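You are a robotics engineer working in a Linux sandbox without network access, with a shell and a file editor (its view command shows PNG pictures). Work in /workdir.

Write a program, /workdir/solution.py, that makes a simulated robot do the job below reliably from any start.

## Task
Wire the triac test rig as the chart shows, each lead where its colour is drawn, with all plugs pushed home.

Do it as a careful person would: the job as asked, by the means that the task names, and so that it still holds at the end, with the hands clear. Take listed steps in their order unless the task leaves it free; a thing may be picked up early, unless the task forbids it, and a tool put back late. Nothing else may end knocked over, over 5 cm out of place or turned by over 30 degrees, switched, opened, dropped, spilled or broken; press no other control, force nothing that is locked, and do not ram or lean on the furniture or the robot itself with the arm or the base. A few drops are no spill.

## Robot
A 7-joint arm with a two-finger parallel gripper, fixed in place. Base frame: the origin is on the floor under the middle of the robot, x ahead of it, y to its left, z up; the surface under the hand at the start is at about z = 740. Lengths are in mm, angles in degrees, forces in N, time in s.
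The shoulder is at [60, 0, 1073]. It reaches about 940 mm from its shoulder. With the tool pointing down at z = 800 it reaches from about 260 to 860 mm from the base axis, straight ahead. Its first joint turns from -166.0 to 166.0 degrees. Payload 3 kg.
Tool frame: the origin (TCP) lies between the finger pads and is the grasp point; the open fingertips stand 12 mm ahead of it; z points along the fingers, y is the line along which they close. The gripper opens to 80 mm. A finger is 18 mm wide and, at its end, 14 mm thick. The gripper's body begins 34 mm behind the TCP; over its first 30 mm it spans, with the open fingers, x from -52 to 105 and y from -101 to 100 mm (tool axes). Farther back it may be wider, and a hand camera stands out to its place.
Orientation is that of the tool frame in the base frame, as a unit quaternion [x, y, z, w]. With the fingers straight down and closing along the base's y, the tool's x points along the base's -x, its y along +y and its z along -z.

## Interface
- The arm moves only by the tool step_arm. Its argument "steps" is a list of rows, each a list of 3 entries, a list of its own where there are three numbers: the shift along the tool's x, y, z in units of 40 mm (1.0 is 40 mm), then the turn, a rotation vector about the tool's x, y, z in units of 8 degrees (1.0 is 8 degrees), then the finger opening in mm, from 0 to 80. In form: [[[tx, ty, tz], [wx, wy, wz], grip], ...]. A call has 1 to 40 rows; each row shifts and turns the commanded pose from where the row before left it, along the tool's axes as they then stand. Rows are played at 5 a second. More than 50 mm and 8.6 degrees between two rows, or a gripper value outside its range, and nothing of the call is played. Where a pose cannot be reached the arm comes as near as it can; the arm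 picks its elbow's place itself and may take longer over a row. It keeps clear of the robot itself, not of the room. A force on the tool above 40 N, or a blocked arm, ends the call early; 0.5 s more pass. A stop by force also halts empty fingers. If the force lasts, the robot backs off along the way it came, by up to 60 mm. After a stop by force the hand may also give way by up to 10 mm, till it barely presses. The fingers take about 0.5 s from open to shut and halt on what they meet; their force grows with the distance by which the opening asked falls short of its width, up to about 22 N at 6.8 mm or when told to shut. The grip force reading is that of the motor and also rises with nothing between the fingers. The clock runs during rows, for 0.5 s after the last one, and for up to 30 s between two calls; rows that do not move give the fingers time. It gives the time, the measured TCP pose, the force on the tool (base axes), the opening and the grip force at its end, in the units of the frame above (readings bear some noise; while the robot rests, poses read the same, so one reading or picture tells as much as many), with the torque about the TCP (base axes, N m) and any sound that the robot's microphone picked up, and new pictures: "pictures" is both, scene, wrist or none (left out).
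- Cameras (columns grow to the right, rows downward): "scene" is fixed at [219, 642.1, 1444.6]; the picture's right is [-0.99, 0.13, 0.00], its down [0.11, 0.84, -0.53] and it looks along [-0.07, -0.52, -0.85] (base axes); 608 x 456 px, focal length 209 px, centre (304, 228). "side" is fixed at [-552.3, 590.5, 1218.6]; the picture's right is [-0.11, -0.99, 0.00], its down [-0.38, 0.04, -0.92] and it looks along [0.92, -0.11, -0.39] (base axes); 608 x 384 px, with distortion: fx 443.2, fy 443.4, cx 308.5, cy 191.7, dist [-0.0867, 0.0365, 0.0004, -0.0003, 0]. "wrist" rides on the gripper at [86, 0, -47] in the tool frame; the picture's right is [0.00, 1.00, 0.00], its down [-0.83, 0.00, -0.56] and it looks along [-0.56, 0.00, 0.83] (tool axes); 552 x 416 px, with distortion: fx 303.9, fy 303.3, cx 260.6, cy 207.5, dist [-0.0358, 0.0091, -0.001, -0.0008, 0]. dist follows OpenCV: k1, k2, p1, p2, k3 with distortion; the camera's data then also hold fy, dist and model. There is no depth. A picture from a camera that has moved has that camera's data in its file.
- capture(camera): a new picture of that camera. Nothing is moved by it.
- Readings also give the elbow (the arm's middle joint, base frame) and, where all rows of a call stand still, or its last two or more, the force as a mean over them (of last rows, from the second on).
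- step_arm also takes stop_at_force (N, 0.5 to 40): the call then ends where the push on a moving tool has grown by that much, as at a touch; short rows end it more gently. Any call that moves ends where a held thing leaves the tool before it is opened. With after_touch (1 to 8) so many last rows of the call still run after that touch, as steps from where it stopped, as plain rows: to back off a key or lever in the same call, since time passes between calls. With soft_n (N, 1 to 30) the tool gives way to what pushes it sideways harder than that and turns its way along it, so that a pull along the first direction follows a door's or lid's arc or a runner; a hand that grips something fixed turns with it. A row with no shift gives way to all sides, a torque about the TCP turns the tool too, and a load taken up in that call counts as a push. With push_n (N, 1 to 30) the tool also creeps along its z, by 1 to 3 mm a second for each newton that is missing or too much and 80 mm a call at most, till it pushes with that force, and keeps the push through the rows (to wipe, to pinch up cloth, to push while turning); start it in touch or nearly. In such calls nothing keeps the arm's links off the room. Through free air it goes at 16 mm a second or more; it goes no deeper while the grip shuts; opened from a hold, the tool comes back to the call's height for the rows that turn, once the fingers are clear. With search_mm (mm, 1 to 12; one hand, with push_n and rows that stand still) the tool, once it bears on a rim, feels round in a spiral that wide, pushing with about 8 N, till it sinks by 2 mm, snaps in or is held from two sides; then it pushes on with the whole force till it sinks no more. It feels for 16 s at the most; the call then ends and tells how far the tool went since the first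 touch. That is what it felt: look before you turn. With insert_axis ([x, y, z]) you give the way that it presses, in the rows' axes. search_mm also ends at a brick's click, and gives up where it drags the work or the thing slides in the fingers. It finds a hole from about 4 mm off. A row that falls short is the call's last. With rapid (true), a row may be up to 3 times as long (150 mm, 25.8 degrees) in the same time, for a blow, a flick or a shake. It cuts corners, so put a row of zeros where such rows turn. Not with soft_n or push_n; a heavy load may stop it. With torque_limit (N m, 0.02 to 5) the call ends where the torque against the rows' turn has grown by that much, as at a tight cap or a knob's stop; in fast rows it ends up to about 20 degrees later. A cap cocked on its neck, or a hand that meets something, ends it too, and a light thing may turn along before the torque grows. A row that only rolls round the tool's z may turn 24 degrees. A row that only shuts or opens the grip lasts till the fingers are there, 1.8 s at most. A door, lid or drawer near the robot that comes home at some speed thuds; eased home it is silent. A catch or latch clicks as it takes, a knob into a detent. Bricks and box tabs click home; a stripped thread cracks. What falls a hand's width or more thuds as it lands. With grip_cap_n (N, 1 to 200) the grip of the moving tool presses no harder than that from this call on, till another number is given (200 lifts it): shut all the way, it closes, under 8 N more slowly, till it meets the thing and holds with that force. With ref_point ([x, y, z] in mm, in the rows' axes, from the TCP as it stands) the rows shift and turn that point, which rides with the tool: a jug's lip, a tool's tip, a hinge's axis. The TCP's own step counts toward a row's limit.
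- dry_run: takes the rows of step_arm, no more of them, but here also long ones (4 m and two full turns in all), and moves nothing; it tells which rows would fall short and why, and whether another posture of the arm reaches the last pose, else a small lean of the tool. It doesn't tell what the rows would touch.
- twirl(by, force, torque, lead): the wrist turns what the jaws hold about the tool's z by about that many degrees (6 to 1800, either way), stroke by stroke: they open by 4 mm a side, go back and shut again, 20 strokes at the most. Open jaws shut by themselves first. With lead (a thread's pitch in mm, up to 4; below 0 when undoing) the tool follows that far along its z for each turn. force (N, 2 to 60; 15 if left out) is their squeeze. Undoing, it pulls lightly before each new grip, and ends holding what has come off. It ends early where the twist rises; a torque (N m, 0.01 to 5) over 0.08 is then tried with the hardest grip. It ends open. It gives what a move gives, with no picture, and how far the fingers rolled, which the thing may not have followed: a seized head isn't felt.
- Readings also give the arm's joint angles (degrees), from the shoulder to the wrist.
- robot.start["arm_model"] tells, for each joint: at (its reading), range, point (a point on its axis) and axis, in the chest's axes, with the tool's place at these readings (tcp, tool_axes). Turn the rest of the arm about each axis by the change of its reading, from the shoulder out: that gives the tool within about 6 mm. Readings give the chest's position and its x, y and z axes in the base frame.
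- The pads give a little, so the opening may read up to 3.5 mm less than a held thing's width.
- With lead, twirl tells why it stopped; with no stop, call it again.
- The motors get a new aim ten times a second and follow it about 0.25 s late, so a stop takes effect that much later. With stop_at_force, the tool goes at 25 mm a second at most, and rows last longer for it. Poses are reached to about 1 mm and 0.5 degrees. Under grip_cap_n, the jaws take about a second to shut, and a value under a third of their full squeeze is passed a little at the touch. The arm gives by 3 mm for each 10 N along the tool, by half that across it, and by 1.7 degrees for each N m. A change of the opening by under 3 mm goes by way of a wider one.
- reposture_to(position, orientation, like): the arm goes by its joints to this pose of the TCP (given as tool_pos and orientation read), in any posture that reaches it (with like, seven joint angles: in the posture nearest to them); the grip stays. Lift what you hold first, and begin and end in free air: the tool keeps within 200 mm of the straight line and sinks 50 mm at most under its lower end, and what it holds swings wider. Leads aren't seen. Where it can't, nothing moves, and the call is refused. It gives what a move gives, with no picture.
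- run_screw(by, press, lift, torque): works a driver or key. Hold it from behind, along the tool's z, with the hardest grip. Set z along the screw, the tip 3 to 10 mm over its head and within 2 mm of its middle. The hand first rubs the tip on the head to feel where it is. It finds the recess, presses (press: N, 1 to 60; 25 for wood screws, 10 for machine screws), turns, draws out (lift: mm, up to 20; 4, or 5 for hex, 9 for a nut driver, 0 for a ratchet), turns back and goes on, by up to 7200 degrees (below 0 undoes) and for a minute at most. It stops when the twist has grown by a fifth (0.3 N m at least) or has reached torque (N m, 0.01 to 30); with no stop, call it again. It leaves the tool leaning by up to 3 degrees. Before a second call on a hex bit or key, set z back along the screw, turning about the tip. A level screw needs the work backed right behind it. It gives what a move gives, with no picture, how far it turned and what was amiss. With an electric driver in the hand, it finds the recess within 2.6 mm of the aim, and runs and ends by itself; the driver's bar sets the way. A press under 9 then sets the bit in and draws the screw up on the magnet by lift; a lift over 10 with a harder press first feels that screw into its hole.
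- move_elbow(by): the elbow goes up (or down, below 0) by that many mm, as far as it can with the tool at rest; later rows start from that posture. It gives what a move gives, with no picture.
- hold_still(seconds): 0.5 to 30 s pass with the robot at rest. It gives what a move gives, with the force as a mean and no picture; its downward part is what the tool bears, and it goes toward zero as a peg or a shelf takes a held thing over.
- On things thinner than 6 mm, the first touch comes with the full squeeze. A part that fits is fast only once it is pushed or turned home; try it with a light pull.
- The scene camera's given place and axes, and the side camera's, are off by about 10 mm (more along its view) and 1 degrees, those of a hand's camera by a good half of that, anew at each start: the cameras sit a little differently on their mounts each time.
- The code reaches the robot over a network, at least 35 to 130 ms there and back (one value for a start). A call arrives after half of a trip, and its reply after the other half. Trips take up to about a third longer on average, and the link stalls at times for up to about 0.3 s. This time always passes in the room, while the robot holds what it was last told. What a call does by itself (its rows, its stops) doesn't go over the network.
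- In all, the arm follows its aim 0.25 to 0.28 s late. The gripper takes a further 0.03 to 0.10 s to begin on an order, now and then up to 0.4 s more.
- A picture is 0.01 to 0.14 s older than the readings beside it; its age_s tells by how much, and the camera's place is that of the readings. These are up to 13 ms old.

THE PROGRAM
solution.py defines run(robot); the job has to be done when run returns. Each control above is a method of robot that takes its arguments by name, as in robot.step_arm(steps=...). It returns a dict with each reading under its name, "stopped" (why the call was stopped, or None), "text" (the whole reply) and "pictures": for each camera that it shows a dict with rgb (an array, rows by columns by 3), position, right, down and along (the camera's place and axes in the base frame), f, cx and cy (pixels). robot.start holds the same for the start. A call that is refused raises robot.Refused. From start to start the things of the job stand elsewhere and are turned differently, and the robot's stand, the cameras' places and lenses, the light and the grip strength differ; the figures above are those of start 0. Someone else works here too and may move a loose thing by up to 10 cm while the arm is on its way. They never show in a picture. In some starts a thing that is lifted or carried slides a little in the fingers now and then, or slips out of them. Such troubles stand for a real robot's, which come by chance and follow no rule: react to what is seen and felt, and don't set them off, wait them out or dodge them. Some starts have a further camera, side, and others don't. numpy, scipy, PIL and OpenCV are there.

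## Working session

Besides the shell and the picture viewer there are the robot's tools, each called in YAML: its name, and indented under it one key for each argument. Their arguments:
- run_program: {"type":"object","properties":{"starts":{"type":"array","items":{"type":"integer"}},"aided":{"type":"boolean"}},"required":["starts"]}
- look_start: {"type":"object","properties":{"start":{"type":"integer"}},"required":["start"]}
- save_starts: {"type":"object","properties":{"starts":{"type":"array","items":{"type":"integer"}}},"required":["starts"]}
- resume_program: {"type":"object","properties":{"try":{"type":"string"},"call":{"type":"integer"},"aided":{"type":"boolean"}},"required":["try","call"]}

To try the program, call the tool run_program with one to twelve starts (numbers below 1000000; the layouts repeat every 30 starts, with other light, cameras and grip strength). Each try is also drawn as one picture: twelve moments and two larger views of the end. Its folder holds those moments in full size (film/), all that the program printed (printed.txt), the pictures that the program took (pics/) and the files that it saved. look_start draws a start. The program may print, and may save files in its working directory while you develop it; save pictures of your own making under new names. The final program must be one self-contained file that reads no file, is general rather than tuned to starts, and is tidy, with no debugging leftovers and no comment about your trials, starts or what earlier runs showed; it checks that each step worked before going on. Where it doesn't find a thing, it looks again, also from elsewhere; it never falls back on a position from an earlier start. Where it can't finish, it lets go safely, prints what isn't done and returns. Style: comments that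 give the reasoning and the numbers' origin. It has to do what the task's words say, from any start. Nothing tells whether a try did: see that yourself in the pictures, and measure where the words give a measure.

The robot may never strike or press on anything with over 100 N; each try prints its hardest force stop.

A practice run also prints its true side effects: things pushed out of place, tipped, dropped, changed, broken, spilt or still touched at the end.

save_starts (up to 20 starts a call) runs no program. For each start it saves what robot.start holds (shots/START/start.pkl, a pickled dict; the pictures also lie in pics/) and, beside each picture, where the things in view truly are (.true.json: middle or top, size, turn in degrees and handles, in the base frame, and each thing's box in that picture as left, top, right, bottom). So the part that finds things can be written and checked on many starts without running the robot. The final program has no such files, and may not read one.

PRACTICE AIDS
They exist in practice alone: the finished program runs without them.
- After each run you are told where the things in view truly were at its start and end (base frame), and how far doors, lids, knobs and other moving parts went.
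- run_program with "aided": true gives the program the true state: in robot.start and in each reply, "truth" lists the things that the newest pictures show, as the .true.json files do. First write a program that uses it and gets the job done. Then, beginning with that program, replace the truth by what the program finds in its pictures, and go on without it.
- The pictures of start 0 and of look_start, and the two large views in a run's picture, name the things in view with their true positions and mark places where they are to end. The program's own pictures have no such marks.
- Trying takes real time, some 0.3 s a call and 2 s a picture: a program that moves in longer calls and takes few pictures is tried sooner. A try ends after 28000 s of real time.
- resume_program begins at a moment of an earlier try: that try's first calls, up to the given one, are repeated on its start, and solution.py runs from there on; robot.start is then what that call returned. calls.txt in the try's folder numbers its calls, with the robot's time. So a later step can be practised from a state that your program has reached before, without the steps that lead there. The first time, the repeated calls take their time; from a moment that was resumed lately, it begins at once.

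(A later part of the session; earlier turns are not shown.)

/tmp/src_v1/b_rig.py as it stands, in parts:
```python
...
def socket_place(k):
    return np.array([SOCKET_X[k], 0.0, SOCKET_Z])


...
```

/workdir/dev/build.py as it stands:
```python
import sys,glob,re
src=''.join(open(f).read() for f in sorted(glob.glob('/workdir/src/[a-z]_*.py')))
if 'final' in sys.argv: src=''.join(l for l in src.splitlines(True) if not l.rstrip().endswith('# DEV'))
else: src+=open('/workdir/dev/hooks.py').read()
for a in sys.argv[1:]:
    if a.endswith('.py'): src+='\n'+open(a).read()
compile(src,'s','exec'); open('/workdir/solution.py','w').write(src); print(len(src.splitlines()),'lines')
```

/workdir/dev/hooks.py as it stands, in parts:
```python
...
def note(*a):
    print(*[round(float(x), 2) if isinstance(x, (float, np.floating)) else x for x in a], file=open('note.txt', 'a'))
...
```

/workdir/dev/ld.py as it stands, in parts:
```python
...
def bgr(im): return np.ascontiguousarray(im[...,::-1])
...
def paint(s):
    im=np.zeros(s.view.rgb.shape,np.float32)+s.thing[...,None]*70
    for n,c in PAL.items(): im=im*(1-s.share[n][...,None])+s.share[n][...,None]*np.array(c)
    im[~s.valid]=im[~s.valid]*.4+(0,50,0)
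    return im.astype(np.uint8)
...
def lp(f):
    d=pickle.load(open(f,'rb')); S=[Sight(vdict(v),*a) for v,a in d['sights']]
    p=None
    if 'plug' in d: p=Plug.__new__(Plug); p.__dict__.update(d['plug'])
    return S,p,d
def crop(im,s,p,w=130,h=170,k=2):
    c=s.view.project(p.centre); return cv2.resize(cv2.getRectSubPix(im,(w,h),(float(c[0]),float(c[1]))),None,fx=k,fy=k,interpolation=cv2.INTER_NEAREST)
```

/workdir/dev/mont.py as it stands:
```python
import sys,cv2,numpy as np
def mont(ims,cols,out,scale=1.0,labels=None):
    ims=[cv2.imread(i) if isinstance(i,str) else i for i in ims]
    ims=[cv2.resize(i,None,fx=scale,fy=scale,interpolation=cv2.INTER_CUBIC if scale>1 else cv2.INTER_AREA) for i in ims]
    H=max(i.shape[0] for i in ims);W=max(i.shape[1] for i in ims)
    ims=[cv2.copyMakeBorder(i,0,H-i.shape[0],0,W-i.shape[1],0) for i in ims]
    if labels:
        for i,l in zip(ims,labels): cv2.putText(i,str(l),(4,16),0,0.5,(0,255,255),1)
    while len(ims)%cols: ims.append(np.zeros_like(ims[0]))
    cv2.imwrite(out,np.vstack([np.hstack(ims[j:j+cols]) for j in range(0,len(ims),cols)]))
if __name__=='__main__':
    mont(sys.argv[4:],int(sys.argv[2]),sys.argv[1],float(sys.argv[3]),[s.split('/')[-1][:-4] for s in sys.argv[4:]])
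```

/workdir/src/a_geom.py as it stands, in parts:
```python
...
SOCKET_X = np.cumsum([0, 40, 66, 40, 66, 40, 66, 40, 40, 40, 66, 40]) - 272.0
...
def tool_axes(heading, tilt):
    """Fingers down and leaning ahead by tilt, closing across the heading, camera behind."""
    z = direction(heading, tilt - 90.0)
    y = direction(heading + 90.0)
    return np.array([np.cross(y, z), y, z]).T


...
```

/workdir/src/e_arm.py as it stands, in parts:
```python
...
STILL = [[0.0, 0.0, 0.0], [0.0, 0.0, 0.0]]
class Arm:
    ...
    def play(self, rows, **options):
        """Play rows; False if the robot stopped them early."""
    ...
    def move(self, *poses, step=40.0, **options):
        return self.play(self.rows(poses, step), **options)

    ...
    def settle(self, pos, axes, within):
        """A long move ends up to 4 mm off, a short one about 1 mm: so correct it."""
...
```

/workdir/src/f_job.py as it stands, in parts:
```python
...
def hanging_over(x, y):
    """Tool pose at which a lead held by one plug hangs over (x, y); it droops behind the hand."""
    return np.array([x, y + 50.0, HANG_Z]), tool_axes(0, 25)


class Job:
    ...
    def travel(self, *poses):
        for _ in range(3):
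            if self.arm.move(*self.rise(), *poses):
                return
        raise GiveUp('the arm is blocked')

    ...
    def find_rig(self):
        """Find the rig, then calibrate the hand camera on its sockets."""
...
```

View /workdir/runs/011_start37/film.png

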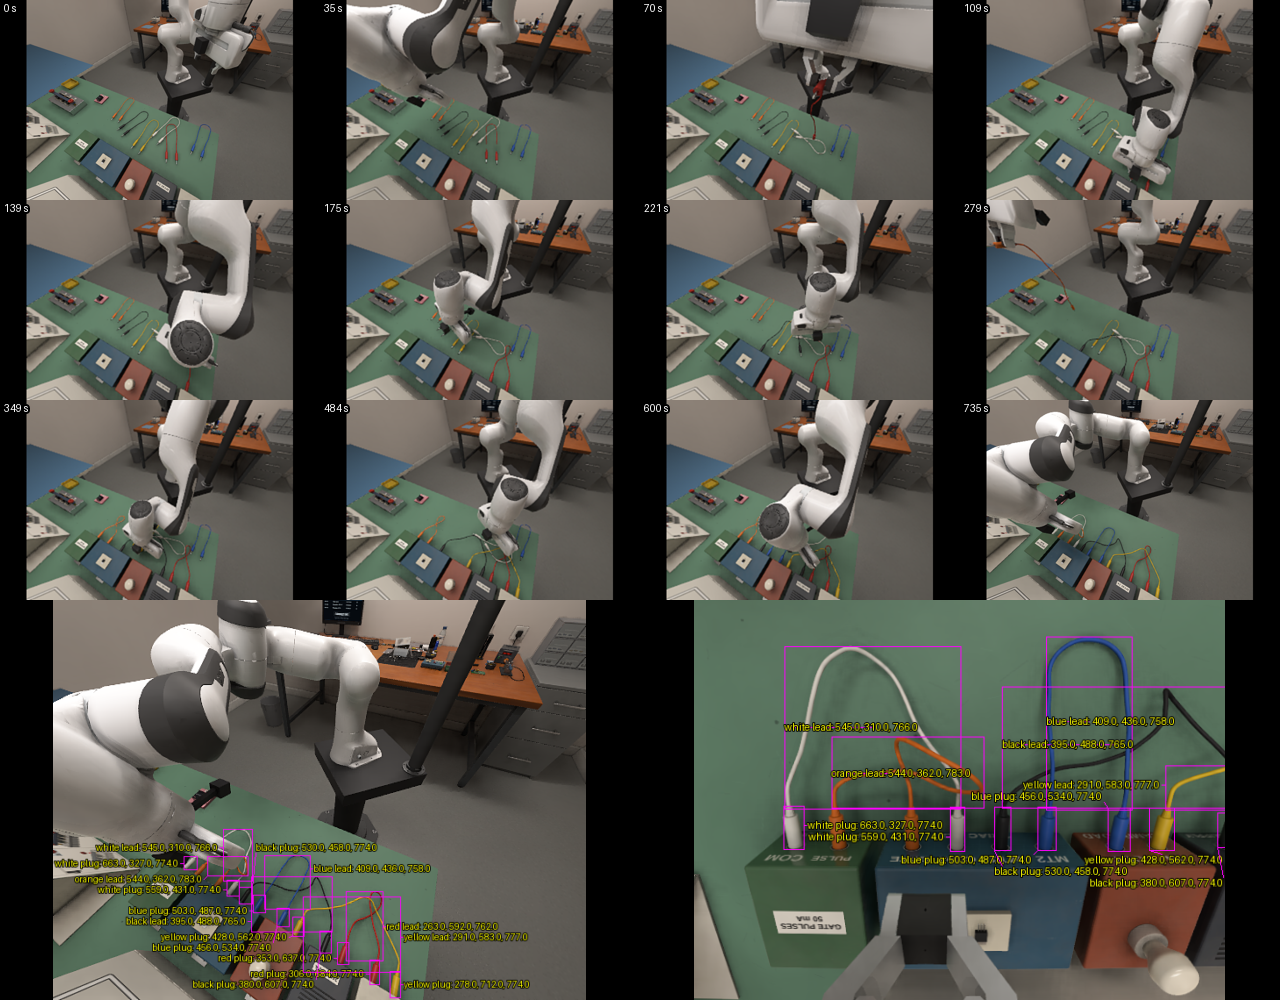

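```bash
cd /workdir; grep -n -B3 't=497.8' runs/011_start37/note.txt | cut -c1-100; grep -n -B4 't=478.1' runs/011_start33/note.txt | cut -c1-130; grep -A1 -B3 'survey t=467' runs/011_start37/note.txt | grep pic
```

```text
106-  grasp ('along -4 skew 12 tilt 10 open 28 w 12 lift 1.0 cost 1.5', [0, 0]) socket 11 place [ 15
107-    [pic 33 grasp]
108-  picked [0.2 0.1 0.7] 11.1 [-0.7  0.8  0.2]
109:      t=497.8 [ -40.8 -129.2  123.3] F[-3.3 10.4 -9.5] op 11.5 [] stopped in row 10: the force o
94-  seen Plug white [-43.  -97.2   6.8] -32.19 -0.52 0.81 3
95-  grasp ('along -1 skew 0 tilt 10 open 24 w 12 lift 1.0 cost 0.8', [0, 0]) socket 11 place [ 147. -150.    6.]
96-    [pic 27 grasp]
97-  picked [0.5 0.9 0.3] 10.9 [ 0.  -0.1 -0. ]
98:      t=478.1 [-43.5 -97.4 156.5] F[-0.9 -1.3  1.4] op 11.0 [] stopped in row 11: the force on the tool passed its limit at 42 
  picked [ 0.3  0.5 -0.6] 11.5 [-0.1  0.  -0.2]
    [pic 30 ready]
    [pic 31 survey]
```

```bash
cd /workdir/dev; cat > sg.py <<'E'
# show grasp pickles: picture and colour map, cropped
from ld import *
ims=[]
for f in sys.argv[1:]:
    S,p,d=lp('../runs/'+f+'.pkl')
    a=[crop(np.clip(bgr(s.view.rgb)*1.3,0,255).astype(np.uint8),s,p,260,200,1)[::-1,::-1] for s in S]
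    b=[crop(paint(s),s,p,260,200,1)[::-1,::-1] for s in S]
    while len(a)<3: a.append(a[0]*0); b.append(b[0]*0)
    ims+=a+b
mont(ims,6,'../v/m.png',1.0)
E
python sg.py 011_start37/d33_grasp 011_start33/d27_grasp; cd ..; python - <<'E'
import cv2,numpy as np
a=cv2.imread('v/m.png'); b=[cv2.imread(f) for f in ('runs/011_start37/d31_survey.jpg','runs/011_start33/d26_survey.jpg')]
b=np.hstack(b)[:,:1560]; cv2.imwrite('v/m.png',np.vstack([a,b]))
E
```

```text
(no output)
```

View /workdir/v/m.png

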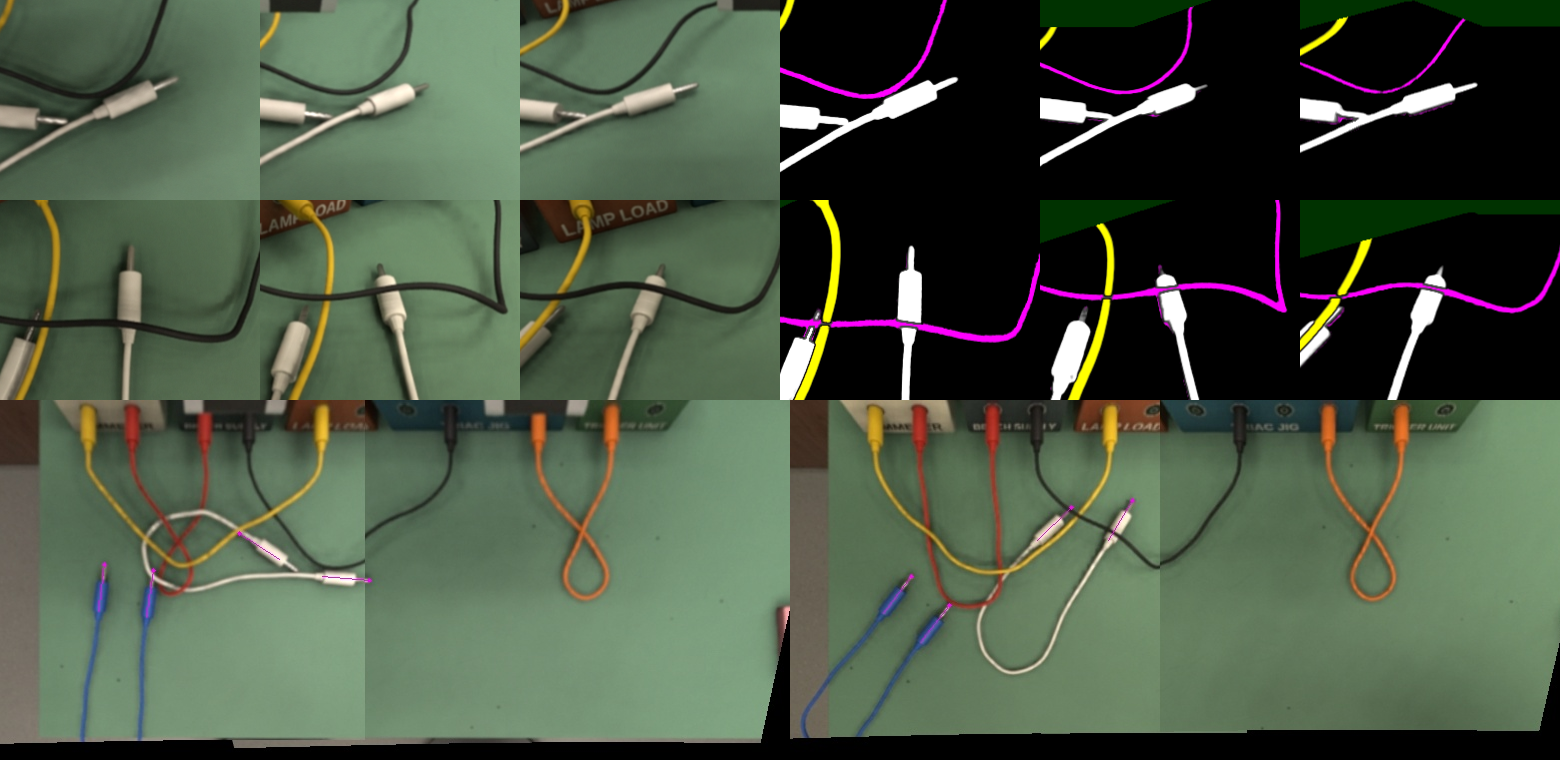

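```bash
cd /workdir; python - <<'E'
import re,glob,numpy as np
np.set_printoptions(precision=1,suppress=True,linewidth=200)
for d in sorted(glob.glob('runs/011_*')):
    L=open(d+'/note.txt').read().split('\n'); print(d,L[0])
    P=[];rim=False;Zs=[]
    for l in L:
        if 'RIM' in l: rim=True
        if 'seen Plug' in l: Zs.append(float(re.search(r'\[(.*?)\]',l).group(1).split()[2]))
        if 'pushed' in l and 'True' in l:
            P.append([float(x) for x in re.search(r'\[(.*?)\]',l).group(1).split()]+[rim]); rim=False
    P=np.array(P); print('  mean',P[:,:3].mean(0),'sd',P[:,:3].std(0),'plug z',np.median(Zs),' rim ones:',*[p[[0,2]] for p in P if p[3]])
E
grep -n -B5 -A2 't=410.8' runs/011_start37/moves.txt | cut -c1-120,230-330; grep -n -B5 -A2 't=640.0' runs/011_start39/moves.txt | cut -c1-120,230-330; grep -B6 -A3 't=410.8' runs/011_start37/note.txt | grep -v 't=' | cut -c1-150;  grep -B6 -A3 't=640.0' runs/011_start39/note.txt | grep -v 't=' | cut -c1-150; grep -B6 -A2 'RIM \[-0.  -6.3' runs/011_start31/note.txt
```

```text
runs/011_start31 rig [659.6 186.2 740.9] -89.97 [ 3.3 -2.1  1.2  0.2  0.1  0.8] 0.14 9
  mean [ 0.8 -0.7 -0.7] sd [0.3 1.  0.6] plug z 6.1  rim ones: [0.9 0. ] [ 1.5 -1.9] [ 0.8 -0.6] [ 0.9 -0.9] [ 1.  -1.5] [ 0.6 -1.3]
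runs/011_start32 rig [370.2 633.4 741. ] -44.98 [-6.3  1.  -5.2 -0.2 -0.1  0.2] 0.15 9
  mean [ 0.9 -0.5 -0.3] sd [0.2 0.9 0.4] plug z 6.15  rim ones: [0.8 0. ] [ 1.1 -0.2] [1.  0.1]
runs/011_start33 rig [300.3 562.9 740.3] -45.01 [-1.  -1.   5.8  0.   0.4 -0.3] 0.1 9
  mean [ 0.6 -1.1 -0.4] sd [0.1 0.9 0.5] plug z 6.4  rim ones: [0.6 0.3] [0.4 0.5]
runs/011_start37 rig [476.8 526.9 741.7] -44.95 [ 5.2  0.2 -9.9  0.2  0.4 -0.3] 0.23 9
  mean [ 0.3  0.4 -0.6] sd [0.1 0.8 0.5] plug z 6.0  rim ones: [ 0.2 -0.4] [ 0.3 -0.1]
runs/011_start39 rig [407.9 597.3 741.8] -44.96 [-4.5  2.9 -6.4 -0.1  0.1 -0.4] 0.16 9
  mean [-1.  -1.  -0.4] sd [0.1 1.2 0.4] plug z 5.9  rim ones: [-1.1  0.1] [-1.  -0.1]
runs/011_start40 rig [369.9 632.6 740.8] -45.11 [ 2.8 -0.2 -3.2 -0.2  0.1  0.3] 0.14 9
  mean [ 0.6 -0.9 -0.3] sd [0.1 0.9 0.3] plug z 6.35  rim ones: [ 0.8 -0. ]
179-      t=400.9 [-272.4  -46.4   43.5] F[-0.1 -1.1 -0.3] op 11.0 [] None []
180-      t=401.7 [-271.6  -47.    41.7] F[ 0.9 -0.8 -0.4] op 11.0 [] None []
181-      t=402.5 [-272.6  -47.1   43. ] F[-0.6  0.1 -0.3] op 11.0 [] None []
182-      t=403.3 [-271.6  -46.5   43.2] F[ 0.1  0.1 -0.9] op 11.0 [] None []
183-      t=405.8 [-271.3  -34.8   42.2] F[ 0.4 -2.5 -0.8] op 11.0 ['stop_at_force'] stopped in row 7: the force on the  got []
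184:      t=410.8 [-271.9  -23.5   39.3] F[ 0.5 -6.  -0.3] op 11.0 ['push_n', 'search_mm', 'insert_axis'] stopped in row went since the first touch: [7.6, 8.0, -2.6]']
185-      t=412.4 [-272.   -22.    39.6] F[ 0.5 -1.3 -0.5] op 11.0 ['stop_at_force'] stopped in row 5: the force on the  got []
186-      t=414.9 [-271.9  -56.7   42.6] F[-0.1  0.4 -0.4] op 11.0 [] None []
258-      t=627.2 [-119.4 -156.3   14.4] F[-0.4 -0.4 -0.3] op 23.7 ['stop_at_force'] None []
259-      t=628.4 [-119.1 -156.6   14.4] F[-0.  -0.2  0.2] op 10.8 [] None []
260-      t=632.3 [-62.4 -49.1  42.7] F[ 0.2 -0.1  0.2] op 10.7 [] None []
261-      t=633.1 [-59.4 -49.8  42.6] F[-0.6 -0.1 -0.5] op 10.7 [] None []
262-      t=635.8 [-59.  -38.8  42.7] F[-0.6 -1.6  0.9] op 10.7 ['stop_at_force'] stopped in row 8: the force on the toot []
263:      t=640.0 [-61.1 -27.4  40.9] F[-0.2 -5.3  0.1] op 10.7 ['push_n', 'search_mm', 'insert_axis'] stopped in row 2:nt since the first touch: [6.5, 9.3, -1.4]']
264-      t=641.6 [-61.1 -24.6  41.4] F[0.  0.6 1.6] op 10.7 ['stop_at_force'] stopped in row 5: the force on the tool c]
265-      t=644.3 [-60.2 -60.2  41.5] F[-0.1 -0.9 -0.3] op 10.7 [] None []
  seen Plug yellow [-125.2 -177.9    6. ] 95.05 -0.78 0.9 3
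  grasp ('along -1 skew 0 tilt 10 open 24 w 12 lift 1.0 cost 0.8', [4, 0]) socket 0 place None
    [pic 24 grasp]
  picked [-0.   0.5  0.4] 11.4 [-0.3 -0.4  0.1]
    [pic 25 ready]
  RIM [ 0.7 -0.3 -0.5]
  pushed [ 0.  -5.4 -3.1] False [ 0.5 -1.3 -0.5]
    [pic 26 nosnap]
check empty [11] 0: 1:-12.6/-12.7 2:-12.7/-13.8/-12.7 3:-11.8/-13.5/-12.6 4:-12.6/-14.2/-14.2 5: 6: 7:-11.1/-13.5/-11.9 8: 9:-13.8/-14.7 10:-13.4/-14.
  seen Plug yellow [-113.4 -154.7    6.4] -70.7 -0.38 0.91 3
  grasp ('along -4 skew 0 tilt 10 open 24 w 12 lift 1.0 cost 0.0', [0, 0]) socket 4 place None
    [pic 37 grasp]
  picked [-0.5 -0.2  0. ] 10.8 [-0.  -0.2  0.2]
    [pic 38 ready]
  RIM [ 1.  -0.8  0.3]
  pushed [-1.1 -4.6 -1. ] False [0.  0.6 1.6]
    [pic 39 nosnap]
check empty [4, 9, 10] 0:-15.1/-14.8 1:-14.1/-14.5 2:-14.1/-14.4 3:-12.2/-14.1/-14.2 5:-13.7/-14.0/-15.4/-13.7 6:-14.2/-15.8/-13.9 7:-12.5/-14.6/-12.2
try yellow [-122. -150.    6.] -0.0
  seen Plug yellow [-174.5 -175.1    6.5] -81.61 0.09 0.91 3
  grasp ('along -4 skew 24 tilt 10 open 33 w 12 lift 4.5 cost 6.0', [110, 0]) socket 4 place None
    [pic 60 grasp]
  picked [ 0.1 -0.3 -0.2] 11.1 [-0.  0. -0.]
    [pic 61 ready]
  RIM [-0.  -6.3 -0.7]
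  pushed [ -0.  -24.3  -0.7] False [ 0.4 -1.4  0.6]
    [pic 62 nosnap]
```

```bash
cd /workdir; cat > dev/exp.py <<'E'
def run(robot):
    job = Job(robot); arm = job.arm
    job.find_rig(); arm.grip = 11.0
    axes = tool_axes(0, 10)
    def err(g): 
        e = arm.pos - g; return '(%.1f %.1f %.1f)' % tuple(e)
    def J(tag): note(tag, arm.pos, np.array(arm.reply['joint angles']), np.array(arm.reply['elbow']))
    rng = np.random.default_rng(1)
    for k in (0, 3, 6, 11, 8, 2):
        mouth = socket_place(k) + [0, -38, 8]
        for way in 'AB':
            far = np.array([SOCKET_X[k] + rng.uniform(-130, 130), -160, 75.]); far[0] = np.clip(far[0], -280, 280)
            job.travel((far, tool_axes(rng.uniform(-50, 50), 10)))
            out = []
            if way == 'A':
                ready = mouth - 12 * Y
                arm.move((ready + [0, -25, 33], axes), (ready, axes), step=25.); out.append(err(ready))
                for _ in range(2): arm.play([STILL + [arm.grip]] * 2); out.append('still' + err(ready))
                arm.settle(ready, axes, .8); out.append('settled' + err(ready))
                arm.move((mouth, axes), step=2.5, stop_at_force=6.); out.append(err(mouth))
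            else:
                ready = mouth - 20 * Y
                arm.move((ready + [0, -25, 33], axes), (ready - 15 * Y, axes), (ready, axes), step=(25., 25., 8.)); out.append(err(ready))
                for y in (-11, -4, 0):
                    arm.move((mouth + y * Y, axes), step=2.5, stop_at_force=6.); out.append(err(mouth + y * Y))
            note(k, way, *out)
    J('before')
    for x0, x1 in ((-90, 150), (200, 90), (0, 250), (260, -100)):
        job.travel((np.array([x0, -140, 75.]), tool_axes(-50, 10))); J('low')
        top = hanging_over(x0, -140.)
        arm.move(((arm.pos + top[0]) / 2, tool_axes(0, 12)), step=30.); J('mid')
        arm.move(top, step=30.); J('top')
        over, ax = hanging_over(x1, -118.)
        arm.move((over, ax), step=30.); J('over')
        arm.move((over - 45 * Z, ax), (over + [0, -120, -190], tool_axes(0, 14)), step=25.); J('flat')
        arm.move((np.array([x1, -170, 160.]), tool_axes(0, 10)), step=30.); J('bow')
    note(robot.start['arm_model'])
E
python dev/build.py dev/exp.py
```

```text
1457 lines
```

run_program:
  starts: [37,8]

```text
start 37: the program ran to its end; ended at 191 s after 110 calls; force stops 0; side effects: none; picture: runs/012_start37/film.png
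truly, at the start (base frame, mm): red lead middle [274.0, 466.0, 744.0]; red plug middle [294.0, 573.0, 746.0], turned -24.0 degrees; red plug middle [338.0, 552.0, 746.0], turned -23.0 degrees; yellow lead middle [377.0, 395.0, 743.0]; yellow plug middle [443.0, 482.0, 746.0], turned -52.0 degrees; yellow plug middle [473.0, 445.0, 746.0], turned -52.0 degrees; blue lead middle [104.0, 518.0, 743.0]; blue plug middle [172.0, 602.0, 746.0], turned -52.0 degrees; blue plug middle [201.0, 565.0, 746.0], turned -52.0 degrees; black lead middle [424.0, 307.0, 743.0]; black plug middle [511.0, 372.0, 746.0], turned -66.0 degrees; black plug middle [530.0, 328.0, 746.0], turned -66.0 degrees; white lead middle [257.0, 410.0, 743.0]; white plug middle [342.0, 475.0, 746.0], turned -64.0 degrees; white plug middle [363.0, 431.0, 746.0], turned -64.0 degrees; orange lead middle [480.0, 174.0, 743.0]
truly, at the end (base frame, mm): red lead middle [274.0, 466.0, 744.0]; red plug middle [294.0, 573.0, 746.0], turned -24.0 degrees; red plug middle [338.0, 552.0, 746.0], turned -23.0 degrees; yellow lead middle [377.0, 395.0, 743.0]; yellow plug middle [443.0, 482.0, 746.0], turned -52.0 degrees; yellow plug middle [473.0, 445.0, 746.0], turned -52.0 degrees; blue lead middle [104.0, 518.0, 743.0]; blue plug middle [172.0, 602.0, 746.0], turned -52.0 degrees; blue plug middle [201.0, 565.0, 746.0], turned -52.0 degrees; black lead middle [424.0, 307.0, 743.0]; black plug middle [511.0, 372.0, 746.0], turned -66.0 degrees; black plug middle [530.0, 328.0, 746.0], turned -66.0 degrees; white lead middle [257.0, 410.0, 743.0]; white plug middle [342.0, 475.0, 746.0], turned -64.0 degrees; white plug middle [363.0, 431.0, 746.0], turned -64.0 degrees; orange lead middle [480.0, 174.0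, 743.0]

start 8: the program ran to its end; ended at 193 s after 114 calls; force stops 0; side effects: none; picture: runs/012_start8/film.png
truly, at the start (base frame, mm): red lead middle [39.0, 551.0, 743.0]; red plug middle [89.0, 646.0, 746.0], turned -41.0 degrees; red plug middle [126.0, 615.0, 746.0], turned -41.0 degrees; yellow lead middle [183.0, 451.0, 743.0]; yellow plug middle [228.0, 549.0, 746.0], turned -37.0 degrees; yellow plug middle [266.0, 520.0, 746.0], turned -37.0 degrees; blue lead middle [-75.0, 629.0, 743.0]; blue plug middle [3.0, 704.0, 746.0], turned -59.0 degrees; blue plug middle [28.0, 663.0, 746.0], turned -59.0 degrees; black lead middle [250.0, 396.0, 743.0]; black plug middle [318.0, 480.0, 746.0], turned -52.0 degrees; black plug middle [347.0, 442.0, 746.0], turned -52.0 degrees; white lead middle [98.0, 485.0, 743.0]; white plug middle [144.0, 582.0, 746.0], turned -38.0 degrees; white plug middle [182.0, 553.0, 746.0], turned -38.0 degrees; orange lead middle [323.0, 293.0, 743.0]
truly, at the end (base frame, mm): red lead middle [39.0, 551.0, 743.0]; red plug middle [89.0, 646.0, 746.0], turned -41.0 degrees; red plug middle [126.0, 615.0, 746.0], turned -41.0 degrees; yellow lead middle [183.0, 451.0, 743.0]; yellow plug middle [228.0, 549.0, 746.0], turned -37.0 degrees; yellow plug middle [266.0, 520.0, 746.0], turned -37.0 degrees; blue lead middle [-75.0, 629.0, 743.0]; blue plug middle [3.0, 704.0, 746.0], turned -59.0 degrees; blue plug middle [28.0, 663.0, 746.0], turned -59.0 degrees; black lead middle [250.0, 396.0, 743.0]; black plug middle [318.0, 480.0, 746.0], turned -52.0 degrees; black plug middle [347.0, 442.0, 746.0], turned -52.0 degrees; white lead middle [98.0, 485.0, 743.0]; white plug middle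 [144.0, 582.0, 746.0], turned -38.0 degrees; white plug middle [182.0, 553.0, 746.0], turned -38.0 degrees; orange lead middle [323.0, 293.0, 743.0]
```

```bash
cd /workdir; sed -n '2,38p' runs/012_start37/note.txt | cut -c1-170; sed -n '2,13p' runs/012_start8/note.txt | cut -c1-170;  sed -n '14,38p' runs/012_start8/note.txt | grep 'top\|over\|bow'| cut -c1-170; tail -1 runs/012_start8/note.txt | cut -c1-1500
```

```text
0 A (0.8 0.7 1.8) still(1.4 0.9 1.6) still(1.5 0.8 1.6) settled(-0.3 0.0 -0.2) (0.5 0.3 -0.1)
0 B (-1.0 0.7 0.2) (0.5 -1.0 -1.0) (0.4 0.5 0.8) (-0.1 0.3 -0.1)
3 A (1.2 -0.7 -0.3) still(1.0 -1.0 -0.1) still(1.0 -1.0 -0.1) settled(-0.4 0.3 -0.2) (0.7 -0.3 -0.8)
3 B (-0.5 -0.9 -0.1) (0.5 0.4 -0.5) (-0.2 -0.5 -0.3) (-0.3 0.1 -0.2)
6 A (0.5 0.9 -0.6) still(0.3 0.3 -1.0) still(0.3 0.3 -1.0) settled(0.0 0.3 0.4) (0.8 -0.4 0.0)
6 B (-0.3 0.6 -1.0) (-0.2 0.0 -1.1) (-0.4 -0.3 1.0) (-0.0 0.0 -0.3)
11 A (0.3 -0.1 -1.5) still(0.5 0.1 -1.7) still(0.5 0.1 -1.7) settled(-0.0 -0.1 0.4) (0.6 -0.2 0.1)
11 B (0.6 0.2 -0.7) (0.7 -0.2 0.1) (-0.1 -1.1 -0.8) (-0.3 0.6 -0.9)
8 A (1.7 0.5 -0.2) still(1.2 0.3 -0.4) still(1.2 0.3 -0.5) settled(0.0 -0.4 -0.5) (0.0 -1.3 0.3)
8 B (-1.4 1.1 -0.5) (0.3 0.4 0.6) (0.4 -0.4 -0.3) (-0.5 0.1 0.1)
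2 A (-2.3 0.0 -1.4) still(-2.0 -0.4 -1.4) still(-2.0 -0.4 -1.5) settled(-0.1 -0.3 0.0) (-0.1 -0.4 -0.3)
2 B (0.0 0.2 -2.4) (-0.1 -0.5 -0.3) (-0.4 0.6 0.1) (-0.1 -0.1 0.6)
before [-166.1  -38.1   42.6] [ 89.3  46.2 -23.1 102.9  26.5  26.8   6. ] [  92.9  280.  1238.7]
low [ -89.7 -140.9   74.7] [110.6  35.  -42.9 127.5  32.2  26.1  50.1] [  29.1  236.2 1297.1]
mid [ -91.2 -114.   266.3] [115.1   7.6 -53.  125.9   3.6  38.6  14.9] [  77.9  111.9 1381.1]
top [-89.7 -90.8 460.5] [115.9 -10.5 -49.8 114.3 -21.5  50.2  30.8] [ 120.7   23.4 1391.4]
over [149.4 -67.3 460.3] [112.4 -19.  -67.8 114.  -21.4  49.4   7.4] [ 158.8  -38.8 1382. ]
flat [ 149.8 -188.   270.1] [ 98.9 -25.2 -63.6 144.1 -34.3  37.7  15.6] [ 148.9  -89.6 1377.5]
bow [ 150.4 -170.6  159.8] [ 145.9  -16.7 -113.2  142.   -31.5   24.8   13.2] [ 203.9   -7.3 1364.8]
low [ 200.5 -139.6   74.6] [ 157.9  -38.5 -128.2  127.7  -68.5   37.    86.3] [ 303.5  -31.1 1290.9]
mid [ 200.6 -116.7  268.1] [128.3 -41.1 -89.7 125.6 -51.4  52.9  20.6] [ 251.5 -114.2 1311.9]
top [201.6 -90.2 460.4] [120.1 -41.7 -70.1 113.9 -46.2  60.7  17.7] [ 222.7 -124.2 1327.9]
over [ 89.7 -65.8 459.7] [130.2 -34.  -71.8 113.  -43.9  57.6  26.8] [ 219.7  -69.8 1348.7]
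flat [  88.8 -189.   269.2] [115.9 -38.3 -71.2 143.1 -52.5  47.7  35.6] [ 205.2 -124.8 1338.6]
bow [  90.2 -170.6  160.3] [ 140.8  -32.4 -101.6  140.2  -57.5   35.8   38.2] [ 252.7  -54.1 1330.7]
low [  -1.4 -140.2   74.6] [ 163.9  -62.7 -107.5  126.4  -86.3   64.4  112.1] [ 363.6   -5.6 1193.6]
mid [   0.1 -117.1  267.4] [150.6 -61.4 -82.6 125.4 -72.5  71.6  52.4] [ 334.5  -65.2 1233.6]
top [  0.5 -89.8 460.2] [149.1 -56.1 -66.  113.1 -67.6  78.4  47.8] [ 310.1  -59.6 1277.6]
over [249.2 -66.5 459.6] [134.7 -66.8 -67.9 105.  -70.8  80.1  22.4] [ 307.7 -142.  1226.4]
flat [ 249.  -188.8  270.3] [115.1 -75.8 -76.5 134.4 -76.6  76.7  27.1] [ 259.1 -240.4 1170.6]
bow [ 250.1 -170.6  159.1] [121.9 -77.1 -91.2 131.7 -86.   71.9  28.7] [ 294.1 -219.4 1140.8]
low [ 260.5 -139.5   75.5] [ 133.1  -77.4 -102.1  123.7  -96.2   71.7   83. ] [ 331.6 -170.2 1124.5]
mid [ 260.6 -115.3  268.2] [129.  -75.  -80.7 119.4 -77.4  79.5  24.7] [ 312.7 -180.7 1170.2]
top [259.7 -91.6 460.1] [131.  -69.7 -64.9 108.7 -71.6  82.2  23.1] [ 301.4 -166.4 1213.9]
over [-98.7 -67.6 458.4] [163.5 -46.3 -75.  105.3 -63.8  73.9  52.4] [ 286.5   15.9 1307.6]
flat [-101.4 -188.1  270.5] [153.5 -51.3 -78.3 134.6 -68.   64.9  66.3] [ 308.5  -33.3 1281.8]
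bow [ -99.  -171.4  160.3] [163.7 -63.  -94.3 131.5 -81.1  65.7  69.4] [ 353.6   -3.8 1211.9]
0 A (-1.8 2.3 -4.6) still(-1.6 2.9 -4.6) still(-1.6 2.9 -4.5) settled(0.1 0.1 0.8) (0.2 -0.8 -1.2)
0 B (0.6 -0.4 -1.7) (-0.5 0.1 -0.8) (0.3 0.2 0.5) (-0.5 -0.0 -1.0)
3 A (-0.2 -0.3 -1.5) still(-0.0 -0.6 -1.6) still(-0.0 -0.6 -1.6) settled(-0.4 -0.3 -0.4) (1.2 -0.5 1.3)
3 B (-0.9 0.2 -0.5) (-0.6 0.2 0.0) (0.9 0.5 -0.9) (-0.7 0.2 -0.1)
6 A (-3.4 0.8 1.4) still(-3.3 0.7 1.3) still(-3.3 0.7 1.3) settled(0.8 0.4 -0.6) (-0.3 0.8 -0.2)
6 B (3.9 -0.4 0.9) (-0.5 1.0 0.4) (0.3 1.2 -0.1) (-0.1 -0.6 -1.0)
11 A (1.4 -0.8 -0.7) still(1.6 -1.2 -0.5) still(1.6 -1.2 -0.6) settled(0.0 0.5 -0.5) (-0.2 -1.4 0.3)
11 B (-2.1 1.0 -0.7) (0.8 -1.5 -0.5) (0.0 0.2 -0.9) (-0.1 0.3 0.8)
8 A (1.5 1.9 0.0) still(1.5 1.5 0.2) still(1.5 1.5 0.1) settled(-0.0 -0.2 0.3) (-0.8 0.2 -1.9)
8 B (-1.5 0.1 -0.2) (0.3 0.7 1.1) (0.5 -0.8 0.1) (-0.7 -0.2 -0.8)
2 A (-4.0 -1.2 0.2) still(-3.6 -1.4 0.1) still(-3.6 -1.4 0.0) settled(0.6 0.5 0.0) (2.5 2.1 -0.3)
2 B (-0.8 0.5 -0.4) (-1.6 -1.3 0.0) (-0.1 -0.0 -0.3) (0.0 -0.4 -0.1)
top [-88.2 -91.4 457.3] [ 93.1  -4.   -6.4 110.4 -20.2  56.4  50.4] [  68.9   59.2 1394.6]
over [149.9 -69.2 459. ] [ 89.7 -24.1 -25.1 129.6 -24.1  50.2  31.4] [  95.7  -59.5 1392.2]
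bow [ 149.3 -170.4  159.8] [ 90.5  -6.6 -29.9 158.4 -18.6  18.6  32.6] [ 101.3   33.3 1394.4]
top [203.4 -90.1 460.9] [ 90.5 -32.  -29.9 133.8 -27.8  52.9  29.1] [ 101.8 -105.4 1379.4]
over [ 89.8 -65.7 457.9] [ 96.8 -19.3 -25.7 125.3 -24.7  51.6  37.9] [  96.8  -28.3 1396.1]
bow [  89.3 -170.7  159. ] [ 98.6  -2.8 -29.2 154.4 -15.3  19.3  38.3] [  92.4   62.6 1390.9]
top [  0.2 -90.4 462.2] [102.7 -14.5 -21.8 120.2 -24.2  55.   46.7] [  88.9   -0.6 1399. ]
over [247.9 -66.6 457.9] [ 95.2 -32.2 -39.1 131.3 -31.2  52.5  25.8] [ 122.3 -107.2 1375.1]
bow [ 251.9 -166.7  161.3] [ 98.2 -13.6 -56.  160.4 -33.1  20.   27.6] [ 132.9  -21.5 1391.5]
top [257.4 -86.3 460.6] [102.4 -41.  -43.5 133.2 -40.3  58.2  31.7] [ 152.  -148.9 1351.6]
over [-101.3  -71.   459.3] [118.1   0.2 -31.9 105.5 -19.5  56.6  49.8] [  66.9   83.8 1388.9]
bow [ -99.9 -169.4  160.1] [111.2  13.5 -21.6 132.4  -4.2  28.1  49.2] [  35.4  148.4 1362.6]
{'at': [68.59, -1.77, 1.03, 125.11, 0.03, 56.68, 69.59], 'range': [[-164.0, 164.0], [-99.0, 99.0], [-164.0, 164.0], [6.0, 174.0], [-164.0, 164.0], [-33.0, 179.0], [-209.0, 119.0]], 'point': [[60.0, 0.0, 0.0], [60.0, 0.0, 0.0], [56.4, -9.1, 315.8], [85.2, 68.2, 318.4], [212.7, 411.4, 176.3], [212.7, 411.4, 176.3], [243.4, 493.9, 69.3]], 'axis': [[0.0, 0.0, 1.0], [-0.931, 0.365, 0.0], [-0.0113, -0.0288, 0.9995], [-0.9374, 0.3483, -0.0006], [0.2913, 0.7831, -0.5495], [-0.9373, 0.3486, -0.0001], [0.0, -0.0003, -1.0]], 'slides': [False, False, False, False, False, False, False], 'tcp': [243.4, 493.8, -30.7], 'tool_axes': [[-1.0, -0.0002, 0.0], [-0.0002, 1.0, -0.0003], [0.0, -0.0003, -1.0]]}
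```

```bash
cd /workdir; sed -n '76,183p' runs/011_start31/note.txt | grep -v '^check\|t=6\|^order' | cut -c1-140 | paste -sd'|' | sed 's/|    \[pic/ [/g' | tr '|' '\n'; sed -n '100,118p' runs/011_start39/note.txt | cut -c1-140| paste -sd'|' | sed 's/|    \[pic/ [/g' | tr '|' '\n'; cd runs/011_start31; python ../../dev/mont.py ../../v/m.png 2 1 $(ls d*survey.jpg | sed -n '1p;5p;8p;9p;10p;11p')
```

```text
  pushed [ 0.8  0.7 -0.1] True [ 2.4 -3.8  1.8]
survey t=385 yel(-6,-48,6) yel(45,-49,-7) ora(363,-32,-13) taken 8 [ 21 survey]
try orange [362.5 -31.7   6. ] -12.96
  seen Plug orange [363.2 -31.    6. ] -12.38 0.08 0.91 3
  grasp None socket 10 place [ 107. -150.    6.] [ 22 grasp] [ 23 check]
survey t=411 yel(-6,-48,5) yel(45,-50,-5) ora(363,-31,-13) taken 8 [ 24 survey]
try yellow [ -5.8 -47.7   6. ] 5.13
  seen Plug yellow [ -5.4 -47.3   6.1] 4.77 0.62 0.9 3
  grasp None socket 0 place [-123. -150.    6.] [ 25 grasp]
try yellow [ 44.5 -50.2   6. ] -4.92
  seen Plug yellow [ 44.7 -49.    5.5] -4.72 0.48 0.85 3
  grasp None socket 0 place [-123. -150.    6.] [ 26 grasp] [ 27 check]
survey t=440 yel(-6,-48,5) yel(45,-49,-7) ora(363,-32,-13) taken 8 [ 28 survey]
try orange [362.5 -31.8   6. ] -12.96
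  seen Plug orange [363.2 -30.5   5.5] -12.26 0.22 0.9 3
  grasp None socket 10 place [ 107. -150.    6.] [ 29 grasp]
DRAW OUT orange
  seen Stretch orange [ 340.1 -157.8    1.8] -20.66 -0.41 0.86 3
  grasp ('along 0 skew 0 tilt 10 open 18 w 4 lift 1.0 cost 0.2', [0, 0]) [ 30 grasp]
  picked [ 1.5  0.3 -1.2] 2.6 [ 0.  -0.1 -0. ] [ 31 check]
survey t=510 yel(-6,-48,6) yel(45,-49,-7) ora(88,-220,76) ora(155,-169,68) taken 8 [ 32 survey]
try yellow [ -5.8 -48.    6. ] 5.51
  seen Plug yellow [ -5.5 -47.6   6.3] 5.05 0.37 0.9 3
  grasp None socket 0 place [-123. -150.    6.] [ 33 grasp]
try yellow [ 44.6 -49.1   6. ] -7.24
  seen Plug yellow [ 44.6 -49.3   5.8] -4.79 0.07 0.84 3
  grasp None socket 0 place [-123. -150.    6.] [ 34 grasp]
DRAW OUT yellow
  seen Stretch yellow [ -63.1 -169.6   11.2] 10.29 13.13 0.78 3
  grasp ('along 0 skew 0 tilt 10 open 13 w 4 lift 1.0 cost 1.1', [0, 4]) [ 35 grasp]
  picked [ 0.8 -0.3  0.6] 2.1 [-0.1 -0.1  0.1] [ 36 check]
survey t=592 yel(-179,-117,165) ora(88,-221,76) ora(155,-170,68) yel(232,-73,-160) taken 8 [ 37 survey]
try yellow [-179.4 -116.8    6. ] 165.4 [ 38 gone]
try yellow [231.7 -73.5   6. ] -159.94 [ 39 gone]
DRAW OUT yellow [ 40 gone] [ 41 gone]
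  seen Stretch yellow [159.7 -69.7   3.4] -62.22 -32.96 0.29 3 [ 42 badfit]
  seen Stretch yellow [180.1 -38.4   2.8] -6.15 -17.02 0.42 3 [ 43 badfit] [ 44 check] [ 45 survey]
try orange [ 155.  -169.2    6. ] 68.02
  seen Plug orange [ 154.7 -168.8    5.3] 66.83 0.03 0.91 3
  grasp None socket 9 place [ 290. -150.    6.] [ 46 grasp]
try orange [  87.9 -220.2    6. ] 75.75
  seen Plug orange [  87.5 -220.     6.2] 74.95 -1.6 0.92 2
  grasp ('along -4 skew 0 tilt 10 open 24 w 12 lift 1.0 cost 0.0', [0, 4]) socket 9 place [ 290. -150.    6.] [ 47 grasp]
  picked [ 0.4 -0.6  1.8] 10.7 [0.  0.1 1.2] [ 48 ready]
  RIM [-1.   0.7 -0.9]
  pushed [ 0.9 -0.3 -0.9] True [-0.3 -1.6 -0.5]
try orange [ 290. -150.    6.] -0.0
  seen Plug orange [ 317.7 -153.1    6.1] -54.94 0.28 0.92 3
  grasp ('along -4 skew 0 tilt 10 open 24 w 12 lift 1.0 cost 0.0', [0, 0]) socket 10 place None [ 49 grasp]
  picked [-0.9 -0.  -1.4] 11.4 [-0.2  0.3 -0.1] [ 50 ready]
  pushed [ 0.7 -1.4 -0.6] True [-0.2 -0.5 -0.3]
survey t=733 yel(141,-125,-18) yel(179,-138,-41) taken 10 [ 51 survey]
DRAW OUT yellow
  seen Stretch yellow [ 133.4 -194.7    6.8] -23.97 -11.88 0.55 2
  grasp None [ 52 grasp] [ 53 gone] [ 54 gone]
  seen Stretch yellow [ 132.4 -153.5    6.1] -15.79 -0.6 0.8 3
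  grasp ('along 0 skew -15 tilt 10 open 13 w 4 lift 1.0 cost 2.2', [0, 0]) [ 55 grasp]
  picked [-0.   0.2 -0.3] 2.1 [ 0.  -0.1 -0.1]
  grasp None socket 9 place [ 290. -150.    6.] [ 29 grasp]
DRAW OUT orange
  seen Stretch orange [ 324.1 -166.8    1.6] -31.2 0.29 0.86 3
  grasp ('along 0 skew 0 tilt 10 open 18 w 4 lift 1.0 cost 0.3', [0, 0]) [ 30 grasp]
  picked [-0.5  1.2  0.6] 0.0 [ 0.2 -0.1  1.5]
  PICK FAILED [-0.5  1.2  0.6]
  seen Stretch orange [ 333.9 -144.1    1.8] -20.76 -0.4 0.86 3
  grasp ('along 0 skew 0 tilt 10 open 18 w 4 lift 1.0 cost 0.2', [0, 0]) [ 31 grasp]
  picked [ 0.  -0.8  0.9] 0.1 [-0.  -0.2  1.6]
  PICK FAILED [ 0.  -0.8  0.9]
  seen Stretch orange [ 281.  -164.7    1.9] 18.5 -0.0 0.83 3
  grasp ('along 0 skew 0 tilt 10 open 18 w 4 lift 1.0 cost 0.2', [0, 0]) [ 32 grasp]
  picked [ 0.2 -0.  -0.4] 2.4 [ 0.2 -0.2  0.1]
check empty [0, 4, 9, 10] 1:-13.7/-14.4 2:-13.9/-14.4 3:-13.0/-14.1/-13.2 5:-14.1/-13.8/-13.9/-13.8 6:-14.5/-14.1/-13.9 7:-11.5/-12.7/-12.2  [ 33 check]
```

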